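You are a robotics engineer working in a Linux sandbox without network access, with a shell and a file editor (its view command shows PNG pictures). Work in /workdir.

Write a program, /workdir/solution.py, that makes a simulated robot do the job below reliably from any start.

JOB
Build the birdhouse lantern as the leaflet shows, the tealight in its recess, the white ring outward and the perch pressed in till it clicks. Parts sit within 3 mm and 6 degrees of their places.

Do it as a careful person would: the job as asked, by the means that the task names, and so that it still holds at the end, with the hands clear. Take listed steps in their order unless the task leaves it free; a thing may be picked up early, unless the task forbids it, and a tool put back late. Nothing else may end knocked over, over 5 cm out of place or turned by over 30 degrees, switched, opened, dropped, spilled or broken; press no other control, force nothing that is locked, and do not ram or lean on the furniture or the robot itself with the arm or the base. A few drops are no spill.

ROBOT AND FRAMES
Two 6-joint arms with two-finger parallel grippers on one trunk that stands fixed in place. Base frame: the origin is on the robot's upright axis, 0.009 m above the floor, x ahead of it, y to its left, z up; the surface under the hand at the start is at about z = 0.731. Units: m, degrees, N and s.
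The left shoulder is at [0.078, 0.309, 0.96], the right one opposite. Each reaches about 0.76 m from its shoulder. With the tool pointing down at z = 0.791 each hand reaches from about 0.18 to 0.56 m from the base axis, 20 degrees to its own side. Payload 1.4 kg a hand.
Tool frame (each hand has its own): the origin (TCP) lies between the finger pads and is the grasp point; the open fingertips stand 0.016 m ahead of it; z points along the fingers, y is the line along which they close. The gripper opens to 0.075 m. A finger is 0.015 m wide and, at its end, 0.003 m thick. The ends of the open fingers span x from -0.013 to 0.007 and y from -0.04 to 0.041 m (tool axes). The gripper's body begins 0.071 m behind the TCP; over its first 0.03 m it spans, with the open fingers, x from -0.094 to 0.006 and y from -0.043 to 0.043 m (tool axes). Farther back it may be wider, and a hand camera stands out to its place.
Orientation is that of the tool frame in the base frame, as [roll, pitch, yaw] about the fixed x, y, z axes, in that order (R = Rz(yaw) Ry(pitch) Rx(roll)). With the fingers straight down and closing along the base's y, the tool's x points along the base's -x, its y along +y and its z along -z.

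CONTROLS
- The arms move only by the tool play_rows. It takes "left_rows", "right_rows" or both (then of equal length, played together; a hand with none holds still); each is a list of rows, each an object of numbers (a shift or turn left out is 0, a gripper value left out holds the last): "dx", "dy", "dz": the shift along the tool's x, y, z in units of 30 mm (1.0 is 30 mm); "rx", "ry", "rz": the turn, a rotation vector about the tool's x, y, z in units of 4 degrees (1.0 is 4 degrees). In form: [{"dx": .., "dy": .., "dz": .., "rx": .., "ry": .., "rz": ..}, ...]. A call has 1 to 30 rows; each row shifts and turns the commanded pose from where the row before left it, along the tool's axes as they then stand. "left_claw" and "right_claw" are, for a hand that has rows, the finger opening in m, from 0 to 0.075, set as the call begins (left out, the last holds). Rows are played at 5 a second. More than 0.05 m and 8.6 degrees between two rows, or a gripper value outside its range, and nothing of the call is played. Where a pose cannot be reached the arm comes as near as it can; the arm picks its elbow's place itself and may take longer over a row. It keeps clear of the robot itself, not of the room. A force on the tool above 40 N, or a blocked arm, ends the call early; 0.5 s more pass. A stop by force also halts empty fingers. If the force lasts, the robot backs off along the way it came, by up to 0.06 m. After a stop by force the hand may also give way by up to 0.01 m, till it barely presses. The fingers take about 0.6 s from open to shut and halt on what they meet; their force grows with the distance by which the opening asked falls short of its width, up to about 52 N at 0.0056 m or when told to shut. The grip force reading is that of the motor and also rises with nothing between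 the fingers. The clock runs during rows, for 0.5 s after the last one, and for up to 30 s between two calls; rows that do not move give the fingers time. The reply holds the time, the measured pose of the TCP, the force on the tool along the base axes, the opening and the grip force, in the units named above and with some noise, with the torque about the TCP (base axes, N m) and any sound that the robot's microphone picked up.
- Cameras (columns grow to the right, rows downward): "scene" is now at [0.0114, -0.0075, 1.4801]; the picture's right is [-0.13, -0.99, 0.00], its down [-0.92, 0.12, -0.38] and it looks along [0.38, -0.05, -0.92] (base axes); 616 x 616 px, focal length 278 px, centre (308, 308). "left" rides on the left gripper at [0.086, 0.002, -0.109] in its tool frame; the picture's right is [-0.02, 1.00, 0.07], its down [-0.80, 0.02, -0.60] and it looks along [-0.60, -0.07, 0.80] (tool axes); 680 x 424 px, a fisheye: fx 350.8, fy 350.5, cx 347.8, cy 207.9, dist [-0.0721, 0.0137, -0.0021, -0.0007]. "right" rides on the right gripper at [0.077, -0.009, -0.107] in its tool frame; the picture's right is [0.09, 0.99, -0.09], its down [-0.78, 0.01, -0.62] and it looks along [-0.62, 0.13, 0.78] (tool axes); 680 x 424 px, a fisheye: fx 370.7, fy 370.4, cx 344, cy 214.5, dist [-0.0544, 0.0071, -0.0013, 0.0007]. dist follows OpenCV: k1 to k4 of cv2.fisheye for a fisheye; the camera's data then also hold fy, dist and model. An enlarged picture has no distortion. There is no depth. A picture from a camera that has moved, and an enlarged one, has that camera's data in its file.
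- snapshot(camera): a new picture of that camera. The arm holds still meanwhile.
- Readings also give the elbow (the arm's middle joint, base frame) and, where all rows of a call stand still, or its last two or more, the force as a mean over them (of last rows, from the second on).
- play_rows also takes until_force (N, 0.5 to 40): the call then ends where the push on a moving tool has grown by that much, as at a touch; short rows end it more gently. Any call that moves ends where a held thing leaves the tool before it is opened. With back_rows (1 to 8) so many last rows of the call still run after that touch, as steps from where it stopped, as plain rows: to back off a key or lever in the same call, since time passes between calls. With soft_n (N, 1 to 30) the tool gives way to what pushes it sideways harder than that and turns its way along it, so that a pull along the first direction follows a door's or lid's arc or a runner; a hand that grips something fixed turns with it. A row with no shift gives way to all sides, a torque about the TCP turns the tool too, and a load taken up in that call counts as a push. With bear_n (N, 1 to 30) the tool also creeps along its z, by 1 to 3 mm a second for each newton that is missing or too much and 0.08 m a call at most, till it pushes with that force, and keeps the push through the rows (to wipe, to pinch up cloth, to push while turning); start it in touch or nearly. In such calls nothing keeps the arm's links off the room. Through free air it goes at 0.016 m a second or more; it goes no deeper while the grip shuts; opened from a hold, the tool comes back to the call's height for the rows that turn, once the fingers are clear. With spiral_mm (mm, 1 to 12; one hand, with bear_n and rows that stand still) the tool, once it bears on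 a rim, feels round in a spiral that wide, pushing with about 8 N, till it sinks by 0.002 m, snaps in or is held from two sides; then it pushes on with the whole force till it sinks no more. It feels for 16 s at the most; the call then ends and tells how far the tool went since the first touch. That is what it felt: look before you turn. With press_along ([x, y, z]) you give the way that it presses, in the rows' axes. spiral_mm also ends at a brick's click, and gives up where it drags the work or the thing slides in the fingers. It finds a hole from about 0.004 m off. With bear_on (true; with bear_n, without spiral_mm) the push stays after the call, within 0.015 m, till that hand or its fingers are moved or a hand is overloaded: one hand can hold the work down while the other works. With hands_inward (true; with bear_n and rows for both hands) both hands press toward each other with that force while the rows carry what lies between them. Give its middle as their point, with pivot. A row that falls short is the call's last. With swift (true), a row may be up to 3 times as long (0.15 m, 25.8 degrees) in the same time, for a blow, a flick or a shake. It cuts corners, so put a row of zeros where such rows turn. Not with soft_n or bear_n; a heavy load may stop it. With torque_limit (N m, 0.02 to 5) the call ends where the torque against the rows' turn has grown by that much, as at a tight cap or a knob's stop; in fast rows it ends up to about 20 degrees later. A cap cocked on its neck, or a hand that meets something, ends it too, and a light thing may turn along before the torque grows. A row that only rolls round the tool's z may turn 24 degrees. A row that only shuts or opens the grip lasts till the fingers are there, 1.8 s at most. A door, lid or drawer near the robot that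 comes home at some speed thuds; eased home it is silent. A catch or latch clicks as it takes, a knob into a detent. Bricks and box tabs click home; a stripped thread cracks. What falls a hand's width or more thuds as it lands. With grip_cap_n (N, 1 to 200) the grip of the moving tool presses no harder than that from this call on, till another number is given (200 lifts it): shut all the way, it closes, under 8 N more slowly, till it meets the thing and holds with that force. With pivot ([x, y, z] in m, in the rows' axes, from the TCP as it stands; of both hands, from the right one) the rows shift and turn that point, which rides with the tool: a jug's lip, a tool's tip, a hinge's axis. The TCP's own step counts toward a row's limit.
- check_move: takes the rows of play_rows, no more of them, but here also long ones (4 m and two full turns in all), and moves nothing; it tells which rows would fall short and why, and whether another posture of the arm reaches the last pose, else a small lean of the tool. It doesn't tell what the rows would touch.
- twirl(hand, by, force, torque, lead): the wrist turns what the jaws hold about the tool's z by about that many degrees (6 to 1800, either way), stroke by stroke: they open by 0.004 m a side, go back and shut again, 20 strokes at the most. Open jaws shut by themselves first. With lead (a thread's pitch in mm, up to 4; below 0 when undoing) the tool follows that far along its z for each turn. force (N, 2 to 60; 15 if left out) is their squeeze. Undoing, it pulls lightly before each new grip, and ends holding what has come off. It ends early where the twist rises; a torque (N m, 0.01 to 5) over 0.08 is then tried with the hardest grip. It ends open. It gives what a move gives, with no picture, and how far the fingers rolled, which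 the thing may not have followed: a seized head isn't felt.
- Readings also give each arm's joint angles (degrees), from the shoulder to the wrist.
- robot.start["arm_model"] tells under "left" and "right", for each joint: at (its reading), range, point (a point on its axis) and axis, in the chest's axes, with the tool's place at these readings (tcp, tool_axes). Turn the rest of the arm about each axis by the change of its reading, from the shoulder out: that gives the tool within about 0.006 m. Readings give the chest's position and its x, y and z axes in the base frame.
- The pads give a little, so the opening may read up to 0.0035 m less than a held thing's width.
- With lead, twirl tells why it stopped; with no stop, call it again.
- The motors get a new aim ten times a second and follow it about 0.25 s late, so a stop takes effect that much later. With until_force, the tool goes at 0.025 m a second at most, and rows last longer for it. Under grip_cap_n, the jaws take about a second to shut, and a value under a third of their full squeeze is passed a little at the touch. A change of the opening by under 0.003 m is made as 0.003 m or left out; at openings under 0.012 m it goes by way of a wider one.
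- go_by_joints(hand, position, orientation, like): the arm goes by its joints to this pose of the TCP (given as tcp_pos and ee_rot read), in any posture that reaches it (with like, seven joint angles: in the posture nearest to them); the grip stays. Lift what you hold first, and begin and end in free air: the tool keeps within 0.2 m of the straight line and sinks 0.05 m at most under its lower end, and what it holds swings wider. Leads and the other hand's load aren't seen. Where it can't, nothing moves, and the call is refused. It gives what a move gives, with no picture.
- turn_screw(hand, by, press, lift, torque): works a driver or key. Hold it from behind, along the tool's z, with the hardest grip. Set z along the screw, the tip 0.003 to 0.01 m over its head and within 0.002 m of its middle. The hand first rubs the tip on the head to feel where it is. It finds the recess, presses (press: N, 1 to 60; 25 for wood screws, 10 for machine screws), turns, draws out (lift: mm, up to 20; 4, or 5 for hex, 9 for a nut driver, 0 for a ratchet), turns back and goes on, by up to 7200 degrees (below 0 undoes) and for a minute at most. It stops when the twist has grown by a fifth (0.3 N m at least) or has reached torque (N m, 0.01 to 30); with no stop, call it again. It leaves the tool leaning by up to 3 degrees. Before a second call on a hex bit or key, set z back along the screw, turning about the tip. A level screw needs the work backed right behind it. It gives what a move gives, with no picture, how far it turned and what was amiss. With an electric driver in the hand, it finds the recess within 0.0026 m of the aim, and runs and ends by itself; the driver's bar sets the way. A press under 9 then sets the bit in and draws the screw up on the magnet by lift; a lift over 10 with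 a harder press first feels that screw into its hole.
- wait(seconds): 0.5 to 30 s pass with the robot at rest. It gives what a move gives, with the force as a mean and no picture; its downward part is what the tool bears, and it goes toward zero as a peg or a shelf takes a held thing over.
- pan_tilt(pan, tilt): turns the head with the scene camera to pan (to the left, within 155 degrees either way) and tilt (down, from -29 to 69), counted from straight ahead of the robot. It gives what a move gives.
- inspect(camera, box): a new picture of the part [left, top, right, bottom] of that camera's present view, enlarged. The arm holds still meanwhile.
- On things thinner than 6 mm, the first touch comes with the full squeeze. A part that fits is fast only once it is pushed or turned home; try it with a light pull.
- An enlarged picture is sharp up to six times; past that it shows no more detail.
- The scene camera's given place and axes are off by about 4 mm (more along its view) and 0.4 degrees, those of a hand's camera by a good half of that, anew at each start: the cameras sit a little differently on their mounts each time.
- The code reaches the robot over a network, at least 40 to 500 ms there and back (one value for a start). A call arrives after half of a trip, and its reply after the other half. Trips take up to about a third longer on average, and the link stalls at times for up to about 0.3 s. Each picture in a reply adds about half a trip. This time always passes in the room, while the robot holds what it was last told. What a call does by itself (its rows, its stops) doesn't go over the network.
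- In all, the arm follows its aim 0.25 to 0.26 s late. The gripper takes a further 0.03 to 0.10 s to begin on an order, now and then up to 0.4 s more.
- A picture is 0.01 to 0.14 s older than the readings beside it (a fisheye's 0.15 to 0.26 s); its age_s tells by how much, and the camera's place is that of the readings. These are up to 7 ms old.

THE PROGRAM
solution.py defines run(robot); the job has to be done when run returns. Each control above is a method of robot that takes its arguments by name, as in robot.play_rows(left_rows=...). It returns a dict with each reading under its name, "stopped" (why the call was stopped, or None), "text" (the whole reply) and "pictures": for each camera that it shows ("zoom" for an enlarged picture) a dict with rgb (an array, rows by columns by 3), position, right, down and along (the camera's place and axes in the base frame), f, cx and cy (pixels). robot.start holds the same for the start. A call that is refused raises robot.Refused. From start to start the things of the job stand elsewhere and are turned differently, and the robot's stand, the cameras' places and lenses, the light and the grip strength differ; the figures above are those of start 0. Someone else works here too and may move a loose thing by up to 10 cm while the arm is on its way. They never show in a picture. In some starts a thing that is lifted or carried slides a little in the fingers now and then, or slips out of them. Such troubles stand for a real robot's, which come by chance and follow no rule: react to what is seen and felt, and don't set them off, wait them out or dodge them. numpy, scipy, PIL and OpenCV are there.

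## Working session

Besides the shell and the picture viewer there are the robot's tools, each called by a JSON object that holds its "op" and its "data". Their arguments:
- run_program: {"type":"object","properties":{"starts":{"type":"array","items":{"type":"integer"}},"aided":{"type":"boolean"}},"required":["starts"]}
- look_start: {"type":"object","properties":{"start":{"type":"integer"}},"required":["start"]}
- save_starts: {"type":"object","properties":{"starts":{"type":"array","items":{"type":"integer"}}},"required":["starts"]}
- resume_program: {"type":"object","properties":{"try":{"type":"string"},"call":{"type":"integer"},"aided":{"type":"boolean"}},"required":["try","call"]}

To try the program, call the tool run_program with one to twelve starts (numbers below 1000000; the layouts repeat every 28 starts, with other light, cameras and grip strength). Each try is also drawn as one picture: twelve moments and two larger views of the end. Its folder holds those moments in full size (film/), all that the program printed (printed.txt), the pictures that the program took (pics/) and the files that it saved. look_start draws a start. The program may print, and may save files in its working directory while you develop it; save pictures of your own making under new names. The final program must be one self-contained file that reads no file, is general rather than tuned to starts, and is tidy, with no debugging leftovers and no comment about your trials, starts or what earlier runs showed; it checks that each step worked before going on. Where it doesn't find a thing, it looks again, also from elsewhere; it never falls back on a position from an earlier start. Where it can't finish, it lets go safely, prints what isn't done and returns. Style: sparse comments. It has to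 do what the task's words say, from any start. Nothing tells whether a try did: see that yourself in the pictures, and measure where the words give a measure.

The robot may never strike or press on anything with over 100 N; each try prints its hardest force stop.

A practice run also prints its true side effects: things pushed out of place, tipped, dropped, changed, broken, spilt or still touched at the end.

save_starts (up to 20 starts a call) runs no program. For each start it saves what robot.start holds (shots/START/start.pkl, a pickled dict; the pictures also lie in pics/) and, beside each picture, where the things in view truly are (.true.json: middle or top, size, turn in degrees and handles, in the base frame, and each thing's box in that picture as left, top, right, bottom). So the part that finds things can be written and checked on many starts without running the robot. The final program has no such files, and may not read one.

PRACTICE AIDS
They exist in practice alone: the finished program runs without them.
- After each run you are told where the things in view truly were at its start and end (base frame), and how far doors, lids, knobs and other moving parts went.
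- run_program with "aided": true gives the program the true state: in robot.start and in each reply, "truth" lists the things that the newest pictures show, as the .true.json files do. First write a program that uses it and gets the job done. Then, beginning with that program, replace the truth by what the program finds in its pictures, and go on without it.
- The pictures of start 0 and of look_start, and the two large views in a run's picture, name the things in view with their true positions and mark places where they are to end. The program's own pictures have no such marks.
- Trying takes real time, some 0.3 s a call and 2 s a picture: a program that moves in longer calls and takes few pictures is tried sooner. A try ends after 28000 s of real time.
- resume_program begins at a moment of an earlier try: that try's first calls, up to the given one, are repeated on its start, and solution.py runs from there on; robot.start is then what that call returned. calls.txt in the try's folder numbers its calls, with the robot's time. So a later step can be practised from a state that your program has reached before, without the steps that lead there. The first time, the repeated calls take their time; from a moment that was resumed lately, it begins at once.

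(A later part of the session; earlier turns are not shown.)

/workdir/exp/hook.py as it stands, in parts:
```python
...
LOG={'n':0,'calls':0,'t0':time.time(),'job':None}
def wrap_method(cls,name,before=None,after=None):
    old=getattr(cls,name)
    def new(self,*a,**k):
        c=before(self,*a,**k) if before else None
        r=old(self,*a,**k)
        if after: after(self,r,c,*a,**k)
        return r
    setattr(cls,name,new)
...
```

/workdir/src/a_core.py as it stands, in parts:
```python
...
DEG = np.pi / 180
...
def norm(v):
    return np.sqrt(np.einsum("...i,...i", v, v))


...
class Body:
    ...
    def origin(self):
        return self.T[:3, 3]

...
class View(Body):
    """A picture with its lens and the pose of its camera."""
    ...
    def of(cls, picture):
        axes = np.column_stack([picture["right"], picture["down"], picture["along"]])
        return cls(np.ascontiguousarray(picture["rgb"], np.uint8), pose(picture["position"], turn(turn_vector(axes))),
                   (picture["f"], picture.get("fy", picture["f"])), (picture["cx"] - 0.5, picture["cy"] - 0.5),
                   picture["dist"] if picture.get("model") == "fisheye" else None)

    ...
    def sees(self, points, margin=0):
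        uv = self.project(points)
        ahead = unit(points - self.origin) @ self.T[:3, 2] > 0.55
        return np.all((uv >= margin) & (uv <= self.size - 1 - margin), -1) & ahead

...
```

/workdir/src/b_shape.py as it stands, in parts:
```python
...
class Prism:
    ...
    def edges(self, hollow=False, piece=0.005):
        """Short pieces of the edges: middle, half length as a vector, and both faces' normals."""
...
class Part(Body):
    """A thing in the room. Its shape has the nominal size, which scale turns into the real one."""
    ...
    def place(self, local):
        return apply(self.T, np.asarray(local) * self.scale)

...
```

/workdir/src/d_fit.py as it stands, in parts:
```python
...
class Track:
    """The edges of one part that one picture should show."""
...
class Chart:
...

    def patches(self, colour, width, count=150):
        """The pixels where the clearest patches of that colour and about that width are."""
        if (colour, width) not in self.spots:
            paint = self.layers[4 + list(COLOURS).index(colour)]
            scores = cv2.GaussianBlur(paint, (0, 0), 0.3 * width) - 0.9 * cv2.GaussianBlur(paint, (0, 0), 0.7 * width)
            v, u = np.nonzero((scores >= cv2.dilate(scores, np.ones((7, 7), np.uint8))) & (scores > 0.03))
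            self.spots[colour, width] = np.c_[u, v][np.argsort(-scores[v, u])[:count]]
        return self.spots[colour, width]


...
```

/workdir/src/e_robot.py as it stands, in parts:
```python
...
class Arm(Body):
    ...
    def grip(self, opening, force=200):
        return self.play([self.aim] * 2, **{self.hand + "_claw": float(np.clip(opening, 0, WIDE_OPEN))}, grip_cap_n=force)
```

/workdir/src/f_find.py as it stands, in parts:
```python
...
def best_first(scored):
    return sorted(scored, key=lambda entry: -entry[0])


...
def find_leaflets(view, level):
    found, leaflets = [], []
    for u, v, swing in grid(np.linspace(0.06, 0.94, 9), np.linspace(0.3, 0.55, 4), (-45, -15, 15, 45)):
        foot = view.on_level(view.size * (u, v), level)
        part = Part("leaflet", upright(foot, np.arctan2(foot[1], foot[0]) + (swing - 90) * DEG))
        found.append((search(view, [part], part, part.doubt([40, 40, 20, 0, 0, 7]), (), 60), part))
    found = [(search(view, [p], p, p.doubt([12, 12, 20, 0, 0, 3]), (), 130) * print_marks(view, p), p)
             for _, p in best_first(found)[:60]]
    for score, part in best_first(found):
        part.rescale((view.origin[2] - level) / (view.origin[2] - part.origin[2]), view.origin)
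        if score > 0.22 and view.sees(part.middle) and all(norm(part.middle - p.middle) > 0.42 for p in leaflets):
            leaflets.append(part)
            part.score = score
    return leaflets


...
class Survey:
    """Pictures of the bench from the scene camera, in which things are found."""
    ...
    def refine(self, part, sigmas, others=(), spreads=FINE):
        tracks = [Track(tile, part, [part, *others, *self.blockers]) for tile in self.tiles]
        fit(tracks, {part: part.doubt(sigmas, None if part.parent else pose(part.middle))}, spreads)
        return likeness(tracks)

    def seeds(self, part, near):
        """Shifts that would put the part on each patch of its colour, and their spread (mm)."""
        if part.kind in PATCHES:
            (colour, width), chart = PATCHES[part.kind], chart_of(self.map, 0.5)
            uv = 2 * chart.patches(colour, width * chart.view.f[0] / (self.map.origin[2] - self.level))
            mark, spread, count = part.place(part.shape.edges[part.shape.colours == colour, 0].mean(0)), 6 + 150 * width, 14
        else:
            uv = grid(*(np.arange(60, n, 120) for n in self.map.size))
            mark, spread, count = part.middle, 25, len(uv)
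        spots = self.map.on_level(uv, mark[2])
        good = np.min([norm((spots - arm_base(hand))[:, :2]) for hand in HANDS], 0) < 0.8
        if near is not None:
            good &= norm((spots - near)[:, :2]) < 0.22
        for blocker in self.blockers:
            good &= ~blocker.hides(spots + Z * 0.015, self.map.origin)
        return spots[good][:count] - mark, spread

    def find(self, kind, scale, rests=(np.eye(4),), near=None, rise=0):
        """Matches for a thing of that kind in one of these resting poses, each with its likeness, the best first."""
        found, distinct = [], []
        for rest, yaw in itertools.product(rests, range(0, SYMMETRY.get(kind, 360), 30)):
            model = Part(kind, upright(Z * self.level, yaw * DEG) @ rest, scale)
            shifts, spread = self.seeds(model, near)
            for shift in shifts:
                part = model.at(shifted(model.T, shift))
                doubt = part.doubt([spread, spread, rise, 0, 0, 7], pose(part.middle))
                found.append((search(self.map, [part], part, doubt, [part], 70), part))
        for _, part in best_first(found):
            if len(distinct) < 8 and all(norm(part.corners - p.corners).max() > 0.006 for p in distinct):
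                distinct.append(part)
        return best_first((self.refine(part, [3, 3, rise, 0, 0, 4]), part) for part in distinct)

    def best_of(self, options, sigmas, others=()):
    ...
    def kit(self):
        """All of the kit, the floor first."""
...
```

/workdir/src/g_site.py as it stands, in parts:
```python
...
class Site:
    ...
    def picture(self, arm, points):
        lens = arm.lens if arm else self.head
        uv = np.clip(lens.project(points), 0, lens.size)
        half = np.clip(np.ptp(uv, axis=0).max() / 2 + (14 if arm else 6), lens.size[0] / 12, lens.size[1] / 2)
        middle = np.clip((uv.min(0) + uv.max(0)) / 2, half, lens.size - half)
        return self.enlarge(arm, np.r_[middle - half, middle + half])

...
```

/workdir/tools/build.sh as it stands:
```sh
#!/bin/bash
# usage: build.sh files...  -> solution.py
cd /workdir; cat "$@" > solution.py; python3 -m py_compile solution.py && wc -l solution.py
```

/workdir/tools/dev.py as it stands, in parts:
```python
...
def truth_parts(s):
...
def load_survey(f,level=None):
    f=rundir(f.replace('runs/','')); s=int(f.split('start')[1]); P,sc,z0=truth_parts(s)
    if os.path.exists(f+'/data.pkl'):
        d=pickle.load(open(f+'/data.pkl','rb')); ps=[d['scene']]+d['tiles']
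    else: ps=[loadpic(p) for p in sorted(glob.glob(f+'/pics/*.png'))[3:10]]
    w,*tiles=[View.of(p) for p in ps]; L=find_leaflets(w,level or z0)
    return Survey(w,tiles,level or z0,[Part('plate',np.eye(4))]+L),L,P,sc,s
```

```bash
cd /workdir && cat src/i_job.py exp/hook.py exp/t1.py tools/dev.py tools/look.py tmp/surv.py
```

```text
# ---------------------------------------------------------------- the job

TIPS = {"post": [(0, 0, -11)], "low wall": [(-34, 0, 0), (34, 0, 0)], "gable wall": [(-42, 0, 0), (42, 0, 0)],
        "entrance wall": [(-42, 0, 0), (42, 0, 0)], "roof": [(0, -42, 51), (0, 42, 51)], "perch": [(7, 0, 0)]}


def tips_of(part):
    """The points of a part that go into its place first."""
    return np.array(TIPS.get(part.kind, [(0, 0, 0)])) * part.scale / 1000


class Job:
    def __init__(self, robot):
        self.site = Site(robot)
        self.planner = Planner(self.site)
        self.floor, self.front = None, 1

    # ---- where things belong

    def seats(self, kind):
        """The places for parts of that kind, each as the group of its equally good seats."""
        front, parent = self.front, self.floor
        spots = {
            "tealight": [[(0, 0, 10.5, yaw) for yaw in range(0, 360, 45)]],
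            "post": [[(x, y, 16, 180 + 90 * k)] for k, (x, y) in enumerate(SOCKETS)],
            "low wall": [[(x, 0, 16, yaw) for yaw in (90, -90)] for x in (50, -50)],
            "entrance wall": [[(0, 42 * front, 16, 90 + 90 * front)]],
            "gable wall": [[(0, -42 * front, 16, yaw) for yaw in (0, 180)]],
            "perch": [[(0, 44 * front, 52, -90 * front)]],
            "roof": [[(0, 0, 88.8, yaw) for yaw in (0, 180)]],
            "bird": [[(0, 0, 150.8, 90 + 90 * front)]],
        }[kind]
        rolls = pose(R=turn(np.arange(0, 360, 60 if kind == "perch" else 360)[:, None] * DEG * X))
        return [[Part(kind, spot(*place, parent.scale) @ roll, parent.scale, parent) for place in group for roll in rolls]
                for group in spots]

    def house(self):
        return self.site.riders(self.floor)

    # ---- moving

    def travel(self, arm, T):
        if norm(gap(arm.T, T)) > 0.002:
            if arm.play(self.planner.route(arm, T))["stopped"]:
                raise Trouble(f"the {arm.hand} arm met something on its way")
            arm.aim = nudged(arm.aim, 0.3 * gap(arm.aim, arm.read))

    def make_way(self, arm, focus, stations):
        """Sends the other hand to where it can watch the focus while this one goes through the stations."""
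        self.travel(arm.other, self.planner.lookout(arm.other, focus, np.array([arm.T, *stations])))

    def take(self, arm, part, grasps, k, skew=0.0):
        """Brings the open fingers round the part and shuts them."""
        def goal():
            return skewed(part.T @ grasps.T[k], apply(part.T, grasps.contacts[k]), skew)

        held = isinstance(part.parent, Arm)
        around_it = [part] if held else self.site.riders(part.chain[-1])
        arm.grip(grasps.opening + abs(skew) * 0.057)
        self.travel(arm, goal() @ pose(-Z * STANDOFF) if held else backed(goal(), STANDOFF))
        if self.site.look(around_it, self.site.arms if held else [arm], not held, [part]).get(part, 0) < SEEN:
            raise Trouble(f"the {part.kind} is not where it was")
        arm.move(goal() @ pose(-Z * 0.03) if held else backed(goal(), 0.03))
        arm.steer(goal())
        arm.grip(0, 4 if abs(skew) > 6 * DEG else 200)
        if arm.opening < max(grasps.widths[k] - 0.0045, 0.0004):
            raise Trouble(f"the fingers missed the {part.kind}")
        if held:
            part.parent.load = None
        arm.load, part.parent, part.seat = part, arm, inverse(grasps.T[k])

    def fetch(self, plan):
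        """Picks the part up and passes it on as planned. Gives the arm that then holds it."""
        arm, part, grasps = plan.arm, plan.part, plan.grasps
        if part.parent is not arm:
            self.make_way(arm, self.floor.middle, [part.T @ grasps.T[plan.holds[0]]] + [plan.seat.T @ grasps.T[plan.holds[0]]] * (not plan.meetings))
            self.take(arm, part, grasps, plan.holds[0], plan.skew)
            arm.move(shifted(arm.T, Z * 0.025), 0.007)
            arm.grip(0)
            self.check_hold(arm)
        for k, meeting in zip(plan.holds[1:], plan.meetings):
            self.make_way(arm, meeting[:3, 3], [meeting])
            self.travel(arm, meeting)
            self.take(arm.other, part, grasps, k)
            arm.grip(grasps.opening)
            arm.move(arm.T @ pose(-Z * STANDOFF))
            arm = arm.other
            self.check_hold(arm)
        return arm

    def check_hold(self, arm):
        part = arm.load
        if self.site.look([part], [arm], False, [part]).get(part, 1) < SEEN * 0.6:
            raise Trouble(f"the {part.kind} is no longer in the hand")

    def aim_for(self, seat):
        """Sets a wall's seat between the grooves as the posts truly stand."""
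        if seat.kind in WALLS:
            posts = [part for part in self.house() if part.kind == "post"]
            grooves = np.concatenate([post.place([(0.008, 0, 0.08), (0, 0.008, 0.08)]) for post in posts])
            a, b = (grooves[norm(grooves - tip).argmin()] for tip in apply(seat.T, tips_of(seat)))
            seat.put(upright((a + b) / 2 - Z * depth_of(seat), np.arctan2(*(b - a)[1::-1])))

    def insert(self, arm, seat, slide):
        part, depth = arm.load, depth_of(seat)

        def tool(height):
            return drawn_out(seat, height) @ inverse(part.seat)

        def look(scene=False):
            """Looks again and gives how far the part is short of its seat."""
            self.site.look([*self.house(), part], self.site.arms, scene, [part])
            self.aim_for(seat)
            miss = apply(part.T, tips_of(part)) - apply(seat.T, tips_of(part))
            print('   miss', ((miss @ seat.T[:3, :3] - Z * depth) * 1000).round(2).tolist(), (gap(seat.T, part.T)[3:] / DEG).round(1), arm.force)
            return miss[:, 2].max()

        self.make_way(arm, seat.middle, [tool(0), tool(depth + 0.015)])
        self.travel(arm, tool(depth + 0.02))
        look(True)
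        for offset in np.array([(0, 0, 0), (0, 0, 0), (1, 0, 0), (-1, 0, 0), (0, 1, 0), (0, -1, 0)]) * 0.0007:
            arm.steer(tool(depth + 0.004), apply(part.seat, tips_of(part)))
            look(True)
            arm.steer(shifted(tool(depth + 0.002), offset), apply(part.seat, tips_of(part)), 0.0003, 6)
            arm.move(shifted(tool(depth - 0.004), offset), 0.003)
            if look() < depth - 0.002:
                break
        else:
            raise Trouble(f"the {part.kind} does not go in")
        arm.move(tool(slide), 0.008, until_force=22)
        look()

    def release(self, arm, seat, opening):
        part = arm.load
        arm.grip(opening)
        arm.load, part.parent, part.seat = None, seat.parent, seat.seat
        arm.move(backed(arm.T, 0.035))
        seen = self.site.look(self.house(), self.site.arms, False, [part])
        print('   placed', seen.get(part), (gap(seat.T, part.T) * np.repeat([1000, 1 / DEG], 3)).round(1))

    def next_plan(self, kind):
        loose = [part for part in self.site.all_of(kind) if self.floor not in part.chain]
        free = [group for group in self.seats(kind)
                if all(norm(part.origin - group[0].origin) > 0.01 for part in self.house() if part.kind == kind)]
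        table = self.planner.plans([p for p in loose if isinstance(p.parent, Arm)] or loose, free)
        matchings = [[row[k] for row, k in zip(table, order)] for order in itertools.permutations(range(len(free)), len(table))]
        plan = min(min(matchings, key=lambda plans: sum(min(p.cost, 15) for p in plans)), key=lambda p: p.cost)
        if not np.isfinite(plan.cost):
            raise Trouble(f"the {kind} is out of reach")
        return plan

    def put_in(self, kind):
        plan = self.next_plan(kind)
        arm = self.fetch(plan)
        self.insert(arm, plan.seat, plan.slide)
        self.release(arm, plan.seat, plan.grasps.opening - 0.004)

    # ---- the first look round

    def park(self):
        for arm in self.site.arms:
            self.travel(arm, tool_at(arm.hand, np.array([82 * SIDE[arm.hand], -20, 18, -20, 0, 0]) * DEG))

    def take_stock(self):
        site = self.site
        self.park()
        survey = site.survey()
        site.leaflets = find_leaflets(survey.wide, site.level)
        survey.blockers += site.leaflets
        site.parts = survey.kit()
        self.floor, site.scale = site.parts[0], site.parts[0].scale

# ================================================================ dev hooks
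import pickle, time, traceback, copyreg
np.set_printoptions(precision=4, suppress=True, linewidth=200)
def mm(g): return '[%.1f %.1f %.1f | %.1f %.1f %.1f]'%(*(g[:3]*1000),*(g[3:6]/DEG))
def freeze(o,memo):
    if isinstance(o,(Body,Errors,Site,Job,Planner)):
        if id(o) in memo: return memo[id(o)][0]
        d={'__c':type(o).__name__}; memo[id(o)]=(d,o)
        for k,v in o.__dict__.items():
            if k in('robot','colours','shape'): continue
            d[k]=cv2.imencode('.jpg',v,[1,96,cv2.IMWRITE_JPEG_SAMPLING_FACTOR,cv2.IMWRITE_JPEG_SAMPLING_FACTOR_444] if o.dist is None and o.f[0]>340 else [1,10])[1] if k=='rgb' else freeze(v,memo)
        return d
    if isinstance(o,(list,tuple)): return type(o)(freeze(v,memo) for v in o)
    return o
def thaw(d,memo,robot=None):
    if isinstance(d,dict) and '__c' in d:
        if id(d) in memo: return memo[id(d)]
        o=memo[id(d)]=object.__new__(globals()[d['__c']])
        for k,v in d.items():
            if k!='__c': setattr(o,k,thaw(v,memo,robot))
        if isinstance(o,View): View.__init__(o,cv2.imdecode(o.rgb,1),o.seat,o.f,o.centre,o.dist,o.parent)
        if isinstance(o,Part): o.shape=SHAPES[o.kind]
        if isinstance(o,(Arm,Site)): o.robot=robot
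        return o
    if isinstance(d,(list,tuple)): return type(d)(thaw(v,memo,robot) for v in d)
    return d
LOG={'n':0,'calls':0,'t0':time.time(),'job':None}
def wrap_method(cls,name,before=None,after=None):
    old=getattr(cls,name)
    def new(self,*a,**k):
        c=before(self,*a,**k) if before else None
        r=old(self,*a,**k)
        if after: after(self,r,c,*a,**k)
        return r
    setattr(cls,name,new)
def short(p): return p.kind[:3]+('R' if 'rack' in p.kind else '')+('*' if isinstance(p.parent,Arm) else '')
def hooks():
    import builtins; f=open('log.txt','w'); globals()['print']=lambda *a,**k: builtins.print(*a,**{**k,'file':f,'flush':True})
    def sb(s,*a,**k):
        LOG['n']+=1; pickle.dump(freeze((LOG['job'],a),{}),open('look%03d.pkl'%LOG['n'],'wb')); return [x.T for x in s.arms],{p:p.seat for p in s.parts}
    def sa(s,r,c,views,parts,unsure):
        print(' L%d c%d'%(LOG['n'],LOG['calls']),''.join(v.chain[-1].hand[0] if v.parent else 's' for v in views),' '.join('%s%.0f'%(short(p),q*100) for p,q in r.items()),
              *[x.hand[0]+mm(gap(T,x.T)) for x,T in zip(s.arms,c[0]) if norm(gap(T,x.T)[:3])>.0015],*[short(p)+mm(gap(c[1][p],p.seat)) for p in parts if p in c[1] and (p in unsure or norm(gap(c[1][p],p.seat)[:3])>.0012)])
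    wrap_method(Site,'study',sb,sa)
    wrap_method(Site,'register',None,lambda s,r,c,v,*a:r or print('  view dropped',v.chain[-1].hand if v.parent else 'scene'))
    def pa(s,p,c,*a):
        G=p.grasps.T[p.holds]; pit=lambda T:round(np.degrees(np.arctan2(-T[2,0],-T[2,2])))
        print('PLAN c%d t%.0f cpu%.0f'%(LOG['calls'],time.time()-LOG['t0'],time.process_time()),p.part.kind,'%.1f'%p.cost,p.arm.hand,(p.grasps.contacts[p.holds]*1000).round().tolist(),'pitch',pit(p.part.T@G[0]),pit(p.seat.T@G[-1]),'skew',round(p.skew/DEG),'slide',p.slide,(p.seat.seat[:2,3]*1000).round())
    wrap_method(Job,'next_plan',lambda s,*a:pickle.dump(freeze(s,{}),open('job%03d.pkl'%LOG['calls'],'wb')),pa)
    wrap_method(Job,'__init__',lambda s,*a:LOG.update(job=s))
class Spy:
    def __init__(self,robot): self.r=robot; self.start=robot.start; self.Refused=robot.Refused
    def __getattr__(self,n):
        def call(**k):
            r=getattr(self.r,n)(**k); LOG['calls']+=1
            odd=[l for l in r['text'].split('\n') if not l.startswith(('time','left_','right_','chest','head','left joints','right joints')) and l.strip()] if n=='play_rows' else []
            if r['stopped'] or odd: print('  !c%d'%LOG['calls'],r['stopped'],str(odd)[:200])
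            return r
        return call

def run(robot):
    hooks(); job=Job(Spy(robot))
    try:
        job.take_stock(); print([ (short(p),p.origin.round(3).tolist()) for p in job.site.parts][:3],job.site.scale)
        for arm in job.site.arms: job.site.calibrate(arm); print(mm(gap(np.eye(4),arm.mount.seat)))
        for kind in ['tealight']+['post']*4+['low wall']*2+['entrance wall','gable wall']:
            job.put_in(kind)
    except Exception: print(traceback.format_exc()[-400:])
    print('scale',job.site.scale,job.site.level)
import os
os.environ['OPENBLAS_NUM_THREADS']='1'
import sys,glob,pickle,json,os,time
sys.path.insert(0,'/workdir/tools')
from mont import mont
for _f in sorted(glob.glob('/workdir/src/*.py')): exec(compile(open(_f).read(),_f,'exec'))
np.set_printoptions(precision=4,suppress=True,linewidth=200)
def tool_of(r,h):
    return pose(r[h+'_tcp_pos'],Rotation.from_euler('xyz',r[h+'_ee_rot'],degrees=True).as_matrix())
def loadpic(path):
    d=json.load(open(path.replace('.png','.json'))); d['rgb']=cv2.imread(path)[:,:,::-1].copy(); return d
def rectify(view,T,xr,yr,ppm=5,scale=1.0,grid=10):
    "plane z=0 of T; ranges in nominal mm"
    xs=np.arange(xr[0],xr[1],1/ppm); ys=np.arange(yr[1],yr[0],-1/ppm)
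    A,B=np.meshgrid(xs,ys); P=np.stack([A,B,0*A],-1)*scale/1000
    uv=view.project(P@T[:3,:3].T+T[:3,3]).astype('f4')
    im=cv2.remap(view.rgb[:,:,::-1].copy(),uv,None,cv2.INTER_CUBIC); ov=im.copy()
    if grid:
        for x in range(int(np.ceil(xr[0]/grid))*grid,int(xr[1]),grid):
            u=int((x-xr[0])*ppm); cv2.line(ov,(u,0),(u,9999),(255,0,0),1); cv2.putText(ov,str(x),(u+1,12),0,0.4,(255,0,0),1); cv2.putText(im,str(x),(u+1,12),0,0.4,(255,0,0),1)
        for y in range(int(np.ceil(yr[0]/grid))*grid,int(yr[1]),grid):
            v=int((yr[1]-y)*ppm); cv2.line(ov,(0,v),(9999,v),(255,0,0),1); cv2.putText(ov,str(y),(1,v-2),0,0.4,(255,0,0),1); cv2.putText(im,str(y),(1,v-2),0,0.4,(255,0,0),1)
    return cv2.addWeighted(im,0.7,ov,0.3,0)
def overlay(view,parts,blockers=(),zoom=2,crop=False,pad=20,size=None,col=(255,0,255)):
    im=view.rgb[:,:,::-1]; lo=np.zeros(2,int)
    if crop:
        uv=view.project(np.concatenate([p.corners for p in (parts if crop is True else crop)]))
        lo=np.clip(uv.min(0)-pad,0,view.size-8).astype(int); hi=np.maximum(np.clip(uv.max(0)+pad,0,view.size).astype(int),lo+8); im=im[lo[1]:hi[1],lo[0]:hi[0]]
    if size: zoom=size/max(im.shape[:2])
    im=cv2.resize(np.ascontiguousarray(im),None,fx=zoom,fy=zoom,interpolation=cv2.INTER_CUBIC)
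    for p in parts:
        t=Track(view,p,list(parts)+list(blockers))
        if not len(t.edges): continue
        uv,half,n=t.image_edges()
        for a,h in zip(uv,half):
            q=[tuple(int(v) for v in np.round(((a+sg*0.5*h-lo+0.5)*zoom-0.5)*16)) for sg in (1,-1)]
            cv2.line(im,q[0],q[1],col,1,cv2.LINE_AA,4)
    return im
def mm(g): return '[%5.1f %5.1f %5.1f mm %5.2f %5.2f %5.2f d]'%(*(g[:3]*1000),*(g[3:6]/DEG))

def truth_parts(s):
    T=json.load(open(f'/workdir/shots/{s%28}/pics/000_scene.true.json'))['things']
    g=lambda n:[t for t in T if t['name']==n]
    f=g('birdhouse floor')[0]; sc=(f['size'][0]/0.150+f['size'][1]/0.134)/2; z0=f['foot_top_z'][0]
    P={}
    def add(key,shape,c,z,yaw,off=(0,0,0)): P[key]=Part(shape,upright([c[0],c[1],z0+z*sc],yaw*DEG)@pose(np.array(off)*sc),sc)
    add('floor','floor',f['centre'],0,f['yaw'])
    ps=g('corner post'); c=np.array([p['centre'] for p in ps]); d=(c[2]+c[3]-c[0]-c[1])
    add('post rack','post rack',c.mean(0),0,np.arctan2(d[1],d[0])/DEG,(0.05,0,0))
    for i,p in enumerate(ps): add(f'post {i}','post',p['centre'],0.016,p['yaw']+180)
    ws=g('low wall')+g('gable wall')+g('entrance wall')
    add('wall rack','wall rack',np.mean([w['centre'] for w in ws],0),0,ws[-1]['yaw'],(0,0.0015,0))
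    for k,w in zip(('low wall 0','low wall 1','gable wall','entrance wall'),ws): add(k,w['name'],w['centre'],0.005,w['yaw'],(0,0.003*(w['tilt']>92),0))
    t=g('roof')[0]; add('roof','roof',t['centre'],0,t['yaw'])
    t=g('wooden bird')[0]; add('bird','bird',t['centre'],0,t['yaw'],(0.002,0,0))
    t=g('battery tealight')[0]; add('tealight','tealight',t['centre'],0,0)
    t=g('perch')[0]; add('perch','perch',t['centre'],0.007,t['yaw']+90,(0.0165,0,0))
    return P,sc,z0

def shapefit(make,free,items,iters=(2,1.5,1,.7,.5,.3,.3),minsup=0.4,par=None):
    "make(**par)->{kind:Shape}; items: (list of (view,part,blockers), doubts)"
    import inspect
    par={**{k:float(p.default) for k,p in inspect.signature(make).parameters.items()},**(par or {})}; free=free.split() if free else list(par); n=len(free); p0=dict(par)
    homes=[{b:b.seat for b in D} for _,D in items]
    for sp in iters:
        base=make(**par); dE={k:[] for k in base}
        for k in free:
            for eps in (0.01,-0.01,0.002):
                alt=make(**{**par,k:par[k]+eps})
                if all(alt[j].edges.shape==base[j].edges.shape and abs(alt[j].edges[:,0]-base[j].edges[:,0]).max()<3e-4 for j in base): break
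            else: print('bad',k); alt=base
            for j in base: dE[j].append((alt[j].edges[:,0]-base[j].edges[:,0])/eps)
        key={j:{e.tobytes():i for i,e in enumerate(base[j].edges)} for j in base}
        H=np.eye(n)/2.**2; g=H@np.array([p0[k]-par[k] for k in free]); sups=[]
        for (L,D),hm in zip(items,homes):
            for v,p,b in L: p.shape=base.get(p.kind,p.shape)
            ts=[t for v,p,b in L if len((t:=Track(v,p,[p,*b])).edges)]
            if not ts: sups.append(0); continue
            fit(ts,D,(sp,),hm); sups.append(np.mean([t.support for t in ts]))
            if sups[-1]<minsup: continue
            J=[];A=[]
            for t in ts:
                J.append(np.hstack([t.rates(b) for b in D])); a=np.zeros((len(t.edges),n))
                if t.part.kind in base:
                    idx=[key[t.part.kind][e.tobytes()] for e in t.edges]; f=lambda P:(t.view.project(t.part.place(P))*t.normal).sum(1)
                    for k in range(n): a[:,k]=(f(t.edges[:,0]+dE[t.part.kind][k][idx]*0.01)-f(t.edges[:,0]))/0.01
                A.append(a)
            J=np.vstack(J);A=np.vstack(A); miss,w=np.hstack([t.misses() for t in ts])
            Hb=np.linalg.inv(block_diag(*D.values()))+J.T@(J*w[:,None]); C=A.T@(J*w[:,None])
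            H+=A.T@(A*w[:,None])-C@np.linalg.solve(Hb,C.T); g+=A.T@(w*miss)
        x=np.linalg.solve(H,g)
        for k,name in enumerate(free): par[name]+=np.clip(x[k],-2,2)
    sd=np.sqrt(np.diag(np.linalg.inv(H)))
    print(' '.join('%s=%.2f(%.2f)'%(k,par[k],sd[i]) for i,k in enumerate(free)),np.round(sups,2))
    return par,sups
exec(open('/workdir/exp/hook.py').read())
def rundir(r): return sorted(glob.glob('/workdir/runs/'+(r if 'start' in r else '*_start'+r)))[-1]
def load_look(r,n): return thaw(pickle.load(open(rundir(r)+'/look%03d.pkl'%int(n),'rb')),{})
def load_survey(f,level=None):
    f=rundir(f.replace('runs/','')); s=int(f.split('start')[1]); P,sc,z0=truth_parts(s)
    if os.path.exists(f+'/data.pkl'):
        d=pickle.load(open(f+'/data.pkl','rb')); ps=[d['scene']]+d['tiles']
    else: ps=[loadpic(p) for p in sorted(glob.glob(f+'/pics/*.png'))[3:10]]
    w,*tiles=[View.of(p) for p in ps]; L=find_leaflets(w,level or z0)
    return Survey(w,tiles,level or z0,[Part('plate',np.eye(4))]+L),L,P,sc,s
"look.py run(start no. or folder) n... [raw] [big] [full] : replays looks with the present code"
exec(open('/workdir/tools/dev.py').read())
ims=[]; A=sys.argv[2:]; size=800 if 'big' in A else 520
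for n in [a for a in A if a.isdigit()]:
    job,(views,parts,unsure)=load_look(sys.argv[1],n); s=job.site
    r=s.study(views,parts,unsure) if 'raw' not in A else {}
    print(n,' '.join('%s%.0f'%(short(p),q*100) for p,q in r.items()))
    for v in views:
        ts=s.tracks(v,parts)
        for t in ts: t.search(0.0003); t.misses()
        print('   ',v.chain[-1].hand[0] if v.parent else 's',' '.join('%s %.0f/%.0f/%.0f'%(short(t.part),t.support*100,t.paint()*100,t.extent*1000) for t in ts))
        ims.append(overlay(v,[] if 'bare' in A else parts,[*s.things,*s.arms],size=size,crop=False if 'full' in A else (unsure if 'near' in A else parts),pad=40))
mont(ims,'/workdir/tmp/a.png',min(len(ims),2 if size>600 else 3))
exec(open('/workdir/tools/dev.py').read())
ims=[]
for f in sys.argv[1:]:
    s=int(f.split('start')[1].split('/')[0]); d=pickle.load(open(f+'/data.pkl','rb')); P,sc,z0=truth_parts(s); w=View.of(d['scene']); t=time.time()
    L=find_leaflets(w,z0)
    S=Survey(w,[View.of(t) for t in d['tiles']],z0,[Part('plate',np.eye(4))]+L); ps=S.kit(); bad=[]
    for p in ps:
        q=min((q for q in P.values() if q.kind==p.kind),key=lambda q:norm(q.origin-p.origin)); g=gap(q.T,p.T); a=wrap(g[5]/DEG,{**SYMMETRY,'wall rack':180,'post rack':360}.get(p.kind,360))
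        if norm(g[:3])>.02 or abs(a)>8: bad.append('%s %.0f/%.0f'%(p.kind,norm(g[:3])*1000,a))
    print(s,'%.3f'%(ps[0].scale/sc),*['%s %.2f'%(k[:4],v) for k,v in S.scores.items()],np.round([l.score for l in L],2),'%.0fs'%(time.time()-t),bad,flush=True)
    pickle.dump((ps,L,z0),open(f'tmp/kit{s%28}.pkl','wb')) if 0 else None
    ims.append(overlay(w,ps+L,zoom=1)[60:430])
mont(ims,'tmp/a.png',3)
```

```bash
cd /workdir && python - <<'E'
import re
p='src/f_find.py'; s=open(p).read()
s=s.replace("""        if score > 0.22 and view.sees(part.middle) and all(norm(part.middle - p.middle) > 0.42 for p in leaflets):
            leaflets.append(part)
            part.score = score
""","""        apart = all(norm(part.middle - p.middle) > 0.42 for p in leaflets) and norm(part.origin[:2]) > 0.5
        if score > 0.26 and apart and view.sees(part.middle):
            leaflets.append(part)
            part.score = score
""")
s=s.replace("""            mark, spread, count = part.place(part.shape.edges[part.shape.colours == colour, 0].mean(0)), 6 + 150 * width, 14
""","""            mark, spread = part.place(part.shape.edges[part.shape.colours == colour, 0].mean(0)), 6 + 150 * width
            count = 120 if colour == "white" else 14
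""")
s=s.replace("def patches(self, colour, width, count=150)","def patches(self, colour, width, count=400)")
s=s.replace("""        return best_first((self.refine(part, [3, 3, rise, 0, 0, 4]), part) for part in distinct)
""","""        return best_first((self.refine(part, [3, 3, rise, 0, 0, 4]) * self.openness(part), part) for part in distinct)

    def openness(self, part):
        \"\"\"A factor that is below 1 for a match that would be mostly hidden.\"\"\"
        shown, whole = (Track(self.map, part, [part, *blockers]).extent for blockers in (self.blockers, ()))
        return min(1.5 * shown / (whole + 0.001), 1)
""")
open(p,'w').write(s)
p='src/d_fit.py'; s=open(p).read()
s=s.replace("count=150):","count=400):")
open(p,'w').write(s)
p='tmp/surv.py'; s=open(p).read()
s=s.replace("""    s=int(f.split('start')[1].split('/')[0]); d=pickle.load(open(f+'/data.pkl','rb')); P,sc,z0=truth_parts(s); w=View.of(d['scene']); t=time.time()
    L=find_leaflets(w,z0)
    S=Survey(w,[View.of(t) for t in d['tiles']],z0,[Part('plate',np.eye(4))]+L); ps=S.kit(); bad=[]""","""    t=time.time(); S,L,P,sc,s=load_survey(f); w=S.wide; ps=S.kit(); bad=[]""")
s=s.replace("np.round([l.score for l in L],2)","np.round([l.score for l in L],2),np.round([norm(l.origin[:2]) for l in L],2)")
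open(p,'w').write(s)
E
(python tmp/surv.py runs/017_start{0,1,2,3,6,9} > tmp/o1 2>&1 &  python tmp/surv.py runs/017_start{10,11,15,18,20,26} runs/019_start19 > tmp/o2 2>&1; wait); cat tmp/o1 tmp/o2
```

```text
0 1.001 floo 0.99 roof 0.69 wall 0.75 post 0.75 bird 0.70 perc 0.94 teal 0.68 [0.64 0.62 0.43] [0.97 1.   0.64] 20s []
1 1.003 floo 0.98 roof 0.76 wall 0.79 post 0.74 bird 0.57 perc 0.86 teal 0.64 [0.6  0.48 0.42] [0.9  0.63 0.96] 16s []
2 0.984 floo 0.99 roof 0.77 wall 0.71 post 0.93 bird 0.69 perc 0.94 teal 0.64 [0.51 0.5  0.35] [0.87 1.02 0.68] 17s []
3 0.998 floo 0.95 roof 0.77 wall 0.68 post 0.94 bird 0.65 perc 0.86 teal 0.70 [0.49 0.43 0.28] [0.91 0.62 0.54] 13s ['post 4/90']
6 0.998 floo 0.97 roof 0.70 wall 0.75 post 0.84 bird 0.74 perc 0.86 teal 0.73 [0.55 0.52] [1.14 0.61] 15s ['post 11/91']
9 0.977 floo 0.98 roof 0.80 wall 0.62 post 0.78 bird 0.60 perc 0.94 teal 0.65 [0.57 0.5  0.35] [0.83 1.06 0.7 ] 21s ['post 8/-90']
10 0.993 floo 0.99 roof 0.84 wall 0.74 post 0.73 bird 0.66 perc 0.95 teal 0.62 [0.57 0.55 0.42] [1.07 0.93 0.73] 20s ['post 2/-91']
11 0.977 floo 0.99 roof 0.84 wall 0.85 post 0.83 bird 0.59 perc 0.92 teal 0.68 [0.53 0.47 0.37] [0.94 1.03 0.73] 16s []
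15 0.992 floo 0.96 roof 0.79 wall 0.73 post 0.89 bird 0.53 perc 0.93 teal 0.68 [0.55 0.43] [1.08 0.69] 20s ['post 3/-90']
18 0.992 floo 0.92 roof 0.73 wall 0.72 post 0.67 bird 0.60 perc 0.89 teal 0.71 [0.55 0.54] [0.68 1.14] 18s []
20 0.986 floo 0.84 roof 0.78 wall 0.76 post 0.83 bird 0.52 perc 0.84 teal 0.70 [0.59 0.54 0.49] [0.9  0.91 0.64] 17s []
26 0.993 floo 0.98 roof 0.78 wall 0.72 post 0.88 bird 0.93 perc 0.92 teal 0.64 [0.49 0.42 0.38] [0.96 0.93 0.64] 15s []
19 0.998 floo 0.98 roof 0.79 wall 0.80 post 0.81 bird 0.64 perc 0.92 teal 0.67 [0.58 0.55 0.47] [0.87 0.88 0.61] 17s []
```

```bash
cd /workdir && sed -i 's/(14 if arm else 6)/(36 if arm else 7)/' src/g_site.py && tools/build.sh src/*.py exp/hook.py exp/t1.py
```

```text
1714 solution.py
```

{"op": "run_program", "data": {"starts": [19]}}

```text
start 19: the program ran to its end; ended at 70 s after 28 calls; force stops 0; side effects: bh light broken; bh light is still touched; picture: runs/020_start19/film.png
truly, at the start (base frame, m): birdhouse floor middle [0.273, 0.034, 0.742], turned -177.0 degrees; corner post middle [0.419, 0.256, 0.783], turned -89.0 degrees; corner post middle [0.483, 0.248, 0.783], turned -1.0 degrees; corner post middle [0.411, 0.197, 0.783], turned 178.0 degrees; corner post middle [0.476, 0.189, 0.783], turned 173.0 degrees; entrance wall middle [0.556, -0.139, 0.8], turned -103.0 degrees; low wall middle [0.494, -0.125, 0.778], turned 77.0 degrees; low wall middle [0.47, -0.233, 0.778], turned 77.0 degrees; gable wall middle [0.531, -0.247, 0.8], turned -103.0 degrees; roof middle [0.262, 0.232, 0.771], turned 88.0 degrees; wooden bird middle [0.4, -0.235, 0.758], turned 10.0 degrees; battery tealight middle [0.447, -0.017, 0.752], turned 122.0 degrees; perch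 middle [0.386, -0.095, 0.741], turned -98.0 degrees; napkin holder middle [0.366, -0.484, 0.748], turned -85.0 degrees; post rack middle [0.441, 0.174, 0.742], turned -97.0 degrees; warp roller middle [0.296, 0.398, 0.749], turned -17.0 degrees
truly, at the end (base frame, m): birdhouse floor middle [0.273, 0.034, 0.742], turned -177.0 degrees; corner post middle [0.419, 0.256, 0.783], turned -89.0 degrees; corner post middle [0.483, 0.248, 0.783], turned -1.0 degrees; corner post middle [0.411, 0.197, 0.783], turned 178.0 degrees; corner post middle [0.476, 0.189, 0.783], turned 173.0 degrees; entrance wall middle [0.556, -0.139, 0.8], turned -103.0 degrees; low wall middle [0.494, -0.125, 0.778], turned 77.0 degrees; low wall middle [0.47, -0.233, 0.778], turned 77.0 degrees; gable wall middle [0.531, -0.247, 0.8], turned -103.0 degrees; roof middle [0.262, 0.232, 0.771], turned 88.0 degrees; wooden bird middle [0.4, -0.235, 0.758], turned 10.0 degrees; battery tealight middle [0.445, -0.02, 0.752], turned 133.0 degrees; perch middle [0.386, -0.095, 0.741], turned -98.0 degrees; wall rack middle [0.514, -0.187, 0.743], turned -103.0 degrees; post rack middle [0.441, 0.174, 0.742], turned -97.0 degrees; leaflet middle [0.707, -0.029, 0.866], turned -84.0 degrees
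```

```bash
cd /workdir && cat $(ls -d runs/*_start19 | tail -1)/log.txt | cut -c1-260 | head -80
```

```text
[('flo', [0.27, 0.038, 0.74]), ('roo', [0.26, 0.235, 0.74]), ('walR', [0.51, -0.18, 0.74])] 0.9761077938710989
[-2.8 0.8 -1.6 | -0.3 -0.0 -0.2]
[0.2 -0.3 -2.2 | -0.1 0.1 -0.1]
PLAN c17 t46 cpu22 tealight 0.2 left [[0.0, 0.0, 12.0]] pitch 0 0 skew 0 slide 0.003 [0. 0.]
 L1 c23 sl tea75 l[-4.2 6.3 -0.8 | -0.3 0.9 0.2] r[-0.7 5.5 -0.4 | -0.0 -0.0 0.2] tea[0.7 -0.1 -0.9 | 0.0 -0.0 -0.0]
   ~~~~~~~~~~^^^^^^
  File "solution.py", line 1627, in put_in
    arm = self.fetch(plan)
  File "solution.py", line 1550, in fetch
    self.take(arm, part, grasps, plan.holds[0], plan.skew)
    ~~~~~~~~~^^^^^^^^^^^^^^^^^^^^^^^^^^^^^^^^^^^^^^^^^^^^^
  File "solution.py", line 1540, in take
    raise Trouble(f"the fingers missed the {part.kind}")
<run_path>.Trouble: the fingers missed the tealight

scale 0.9772511782646932 0.7391297884605218
```

```bash
cd /workdir && ls runs/020_start19 && tail -8 runs/020_start19/calls.txt | cut -c1-400; python tools/look.py 19 1 big
```

```text
calls.txt
film
film.png
job017.pkl
log.txt
look001.pkl
pics
printed.txt
solution.py
21 60.1 s play_rows
22 60.7 s inspect
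23 61.4 s inspect
24 63.3 s play_rows
25 64.9 s play_rows
26 66.3 s play_rows
27 67.7 s play_rows
28 69.8 s play_rows
1 tea75
    s tea 92/52/195
    l tea 96/66/212
```

View /workdir/tmp/a.png

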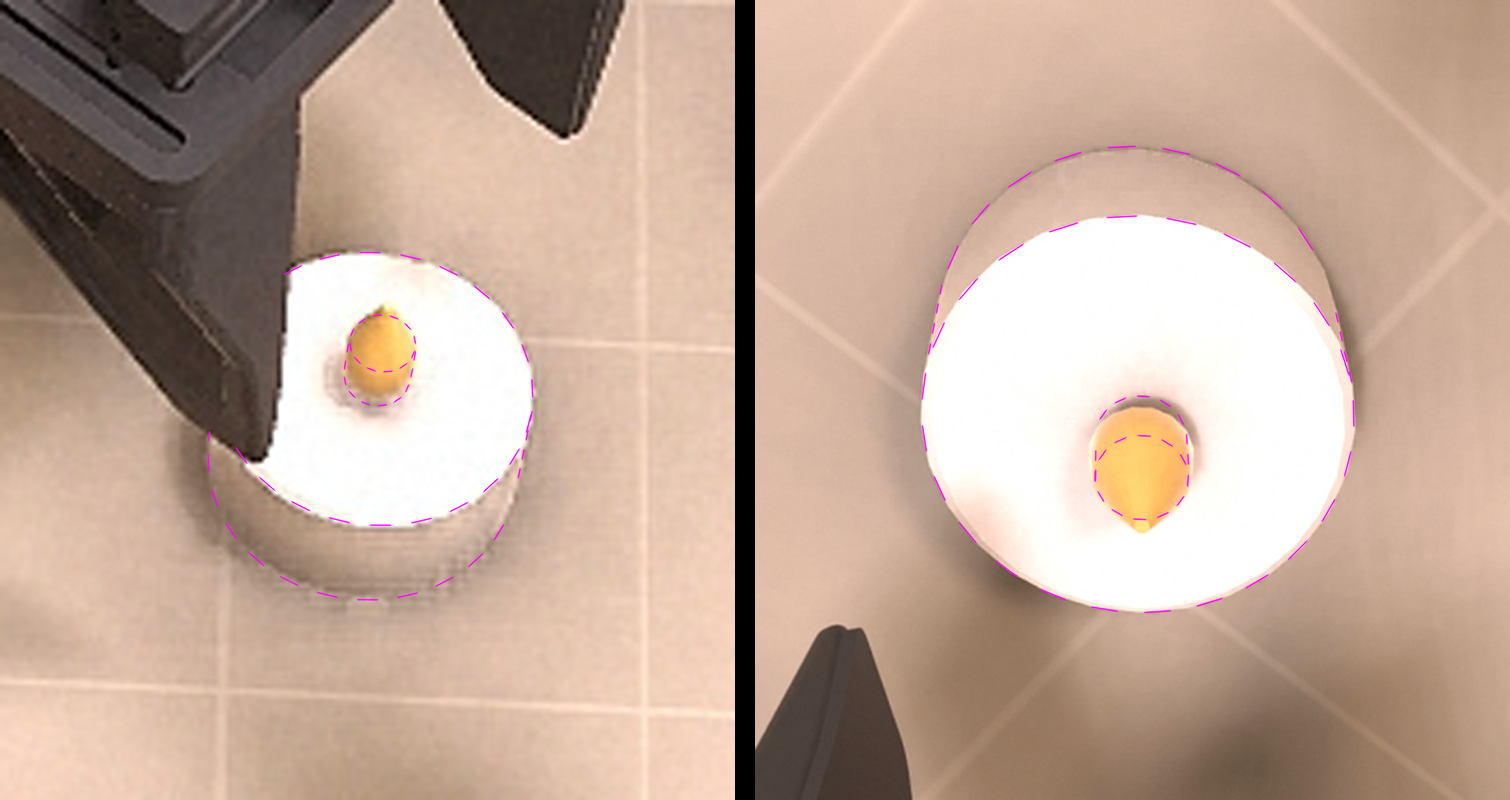

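```bash
cd /workdir && python - <<'E'
p='src/i_job.py'; s=open(p).read()
s=s.replace("""def tips_of(part):""","""def squeeze_for(part):
    return 6 if part.kind == "tealight" else 200


def tips_of(part):""")
s=s.replace("arm.grip(0, 4 if abs(skew) > 6 * DEG else 200)","arm.grip(0, 4 if abs(skew) > 6 * DEG else squeeze_for(part))")
s=s.replace("            arm.grip(0)\n","            arm.grip(0, squeeze_for(part))\n")
open(p,'w').write(s)
p='exp/hook.py'; s=open(p).read()
s=s.replace("    wrap_method(Job,'__init__'","    wrap_method(Arm,'grip',None,lambda s,r,c,o,*a:o==0 and print('  grip c%d %.1f mm %.1f N'%(LOG['calls'],s.opening*1000,r[s.hand+'_grasp_force'])))\n    wrap_method(Job,'__init__'")
open(p,'w').write(s)
E
tools/build.sh src/*.py exp/hook.py exp/t1.py
```

```text
1719 solution.py
```

{"op": "run_program", "data": {"starts": [19]}}

```text
start 19: the program ran to its end; ended at 64 s after 23 calls; force stops 0; side effects: none; picture: runs/021_start19/film.png
truly, at the start (base frame, m): birdhouse floor middle [0.273, 0.034, 0.742], turned -177.0 degrees; corner post middle [0.419, 0.256, 0.783], turned -89.0 degrees; corner post middle [0.483, 0.248, 0.783], turned -1.0 degrees; corner post middle [0.411, 0.197, 0.783], turned 178.0 degrees; corner post middle [0.476, 0.189, 0.783], turned 173.0 degrees; entrance wall middle [0.556, -0.139, 0.8], turned -103.0 degrees; low wall middle [0.494, -0.125, 0.778], turned 77.0 degrees; low wall middle [0.47, -0.233, 0.778], turned 77.0 degrees; gable wall middle [0.531, -0.247, 0.8], turned -103.0 degrees; roof middle [0.262, 0.232, 0.771], turned 88.0 degrees; wooden bird middle [0.4, -0.235, 0.758], turned 10.0 degrees; battery tealight middle [0.447, -0.017, 0.752], turned 122.0 degrees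; perch middle [0.386, -0.095, 0.741], turned -98.0 degrees; napkin holder middle [0.366, -0.484, 0.748], turned -85.0 degrees; post rack middle [0.441, 0.174, 0.742], turned -97.0 degrees; warp roller middle [0.296, 0.398, 0.749], turned -17.0 degrees
truly, at the end (base frame, m): birdhouse floor middle [0.273, 0.034, 0.742], turned -177.0 degrees; corner post middle [0.419, 0.256, 0.783], turned -89.0 degrees; corner post middle [0.483, 0.248, 0.783], turned -1.0 degrees; corner post middle [0.411, 0.197, 0.783], turned 178.0 degrees; corner post middle [0.476, 0.189, 0.783], turned 173.0 degrees; entrance wall middle [0.556, -0.139, 0.8], turned -103.0 degrees; low wall middle [0.494, -0.125, 0.778], turned 77.0 degrees; low wall middle [0.47, -0.233, 0.778], turned 77.0 degrees; gable wall middle [0.531, -0.247, 0.8], turned -103.0 degrees; roof middle [0.262, 0.232, 0.771], turned 88.0 degrees; wooden bird middle [0.4, -0.235, 0.758], turned 10.0 degrees; battery tealight middle [0.538, -0.033, 0.752], turned 118.0 degrees; perch middle [0.386, -0.095, 0.741], turned -98.0 degrees; post rack middle [0.441, 0.174, 0.742], turned -97.0 degrees; wall rack middle [0.514, -0.187, 0.743], turned -103.0 degrees; leaflet middle [0.707, -0.029, 0.866], turned -84.0 degrees
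```

```bash
cd /workdir && cat $(ls -d runs/*_start19 | tail -1)/log.txt | cut -c1-260 | head -80
```

```text
[('flo', [0.27, 0.038, 0.74]), ('roo', [0.26, 0.235, 0.74]), ('walR', [0.51, -0.18, 0.74])] 0.9761074675473748
[-2.6 0.4 -1.8 | -0.2 0.1 -0.3]
[0.1 -0.3 -2.0 | -0.1 0.1 -0.2]
PLAN c17 t50 cpu24 tealight 0.2 left [[0.0, 0.0, 12.0]] pitch 0 0 skew 0 slide 0.003 [0. 0.]
  view dropped scene
  view dropped left
 L1 c23 sl  tea[0.0 0.0 0.0 | 0.0 0.0 0.0]
 ~~~~~~~~~~^^^^^^
  File "solution.py", line 1631, in put_in
    arm = self.fetch(plan)
  File "solution.py", line 1554, in fetch
    self.take(arm, part, grasps, plan.holds[0], plan.skew)
    ~~~~~~~~~^^^^^^^^^^^^^^^^^^^^^^^^^^^^^^^^^^^^^^^^^^^^^
  File "solution.py", line 1539, in take
    raise Trouble(f"the {part.kind} is not where it was")
<run_path>.Trouble: the tealight is not where it was

scale 0.9761074675473748 0.74
```

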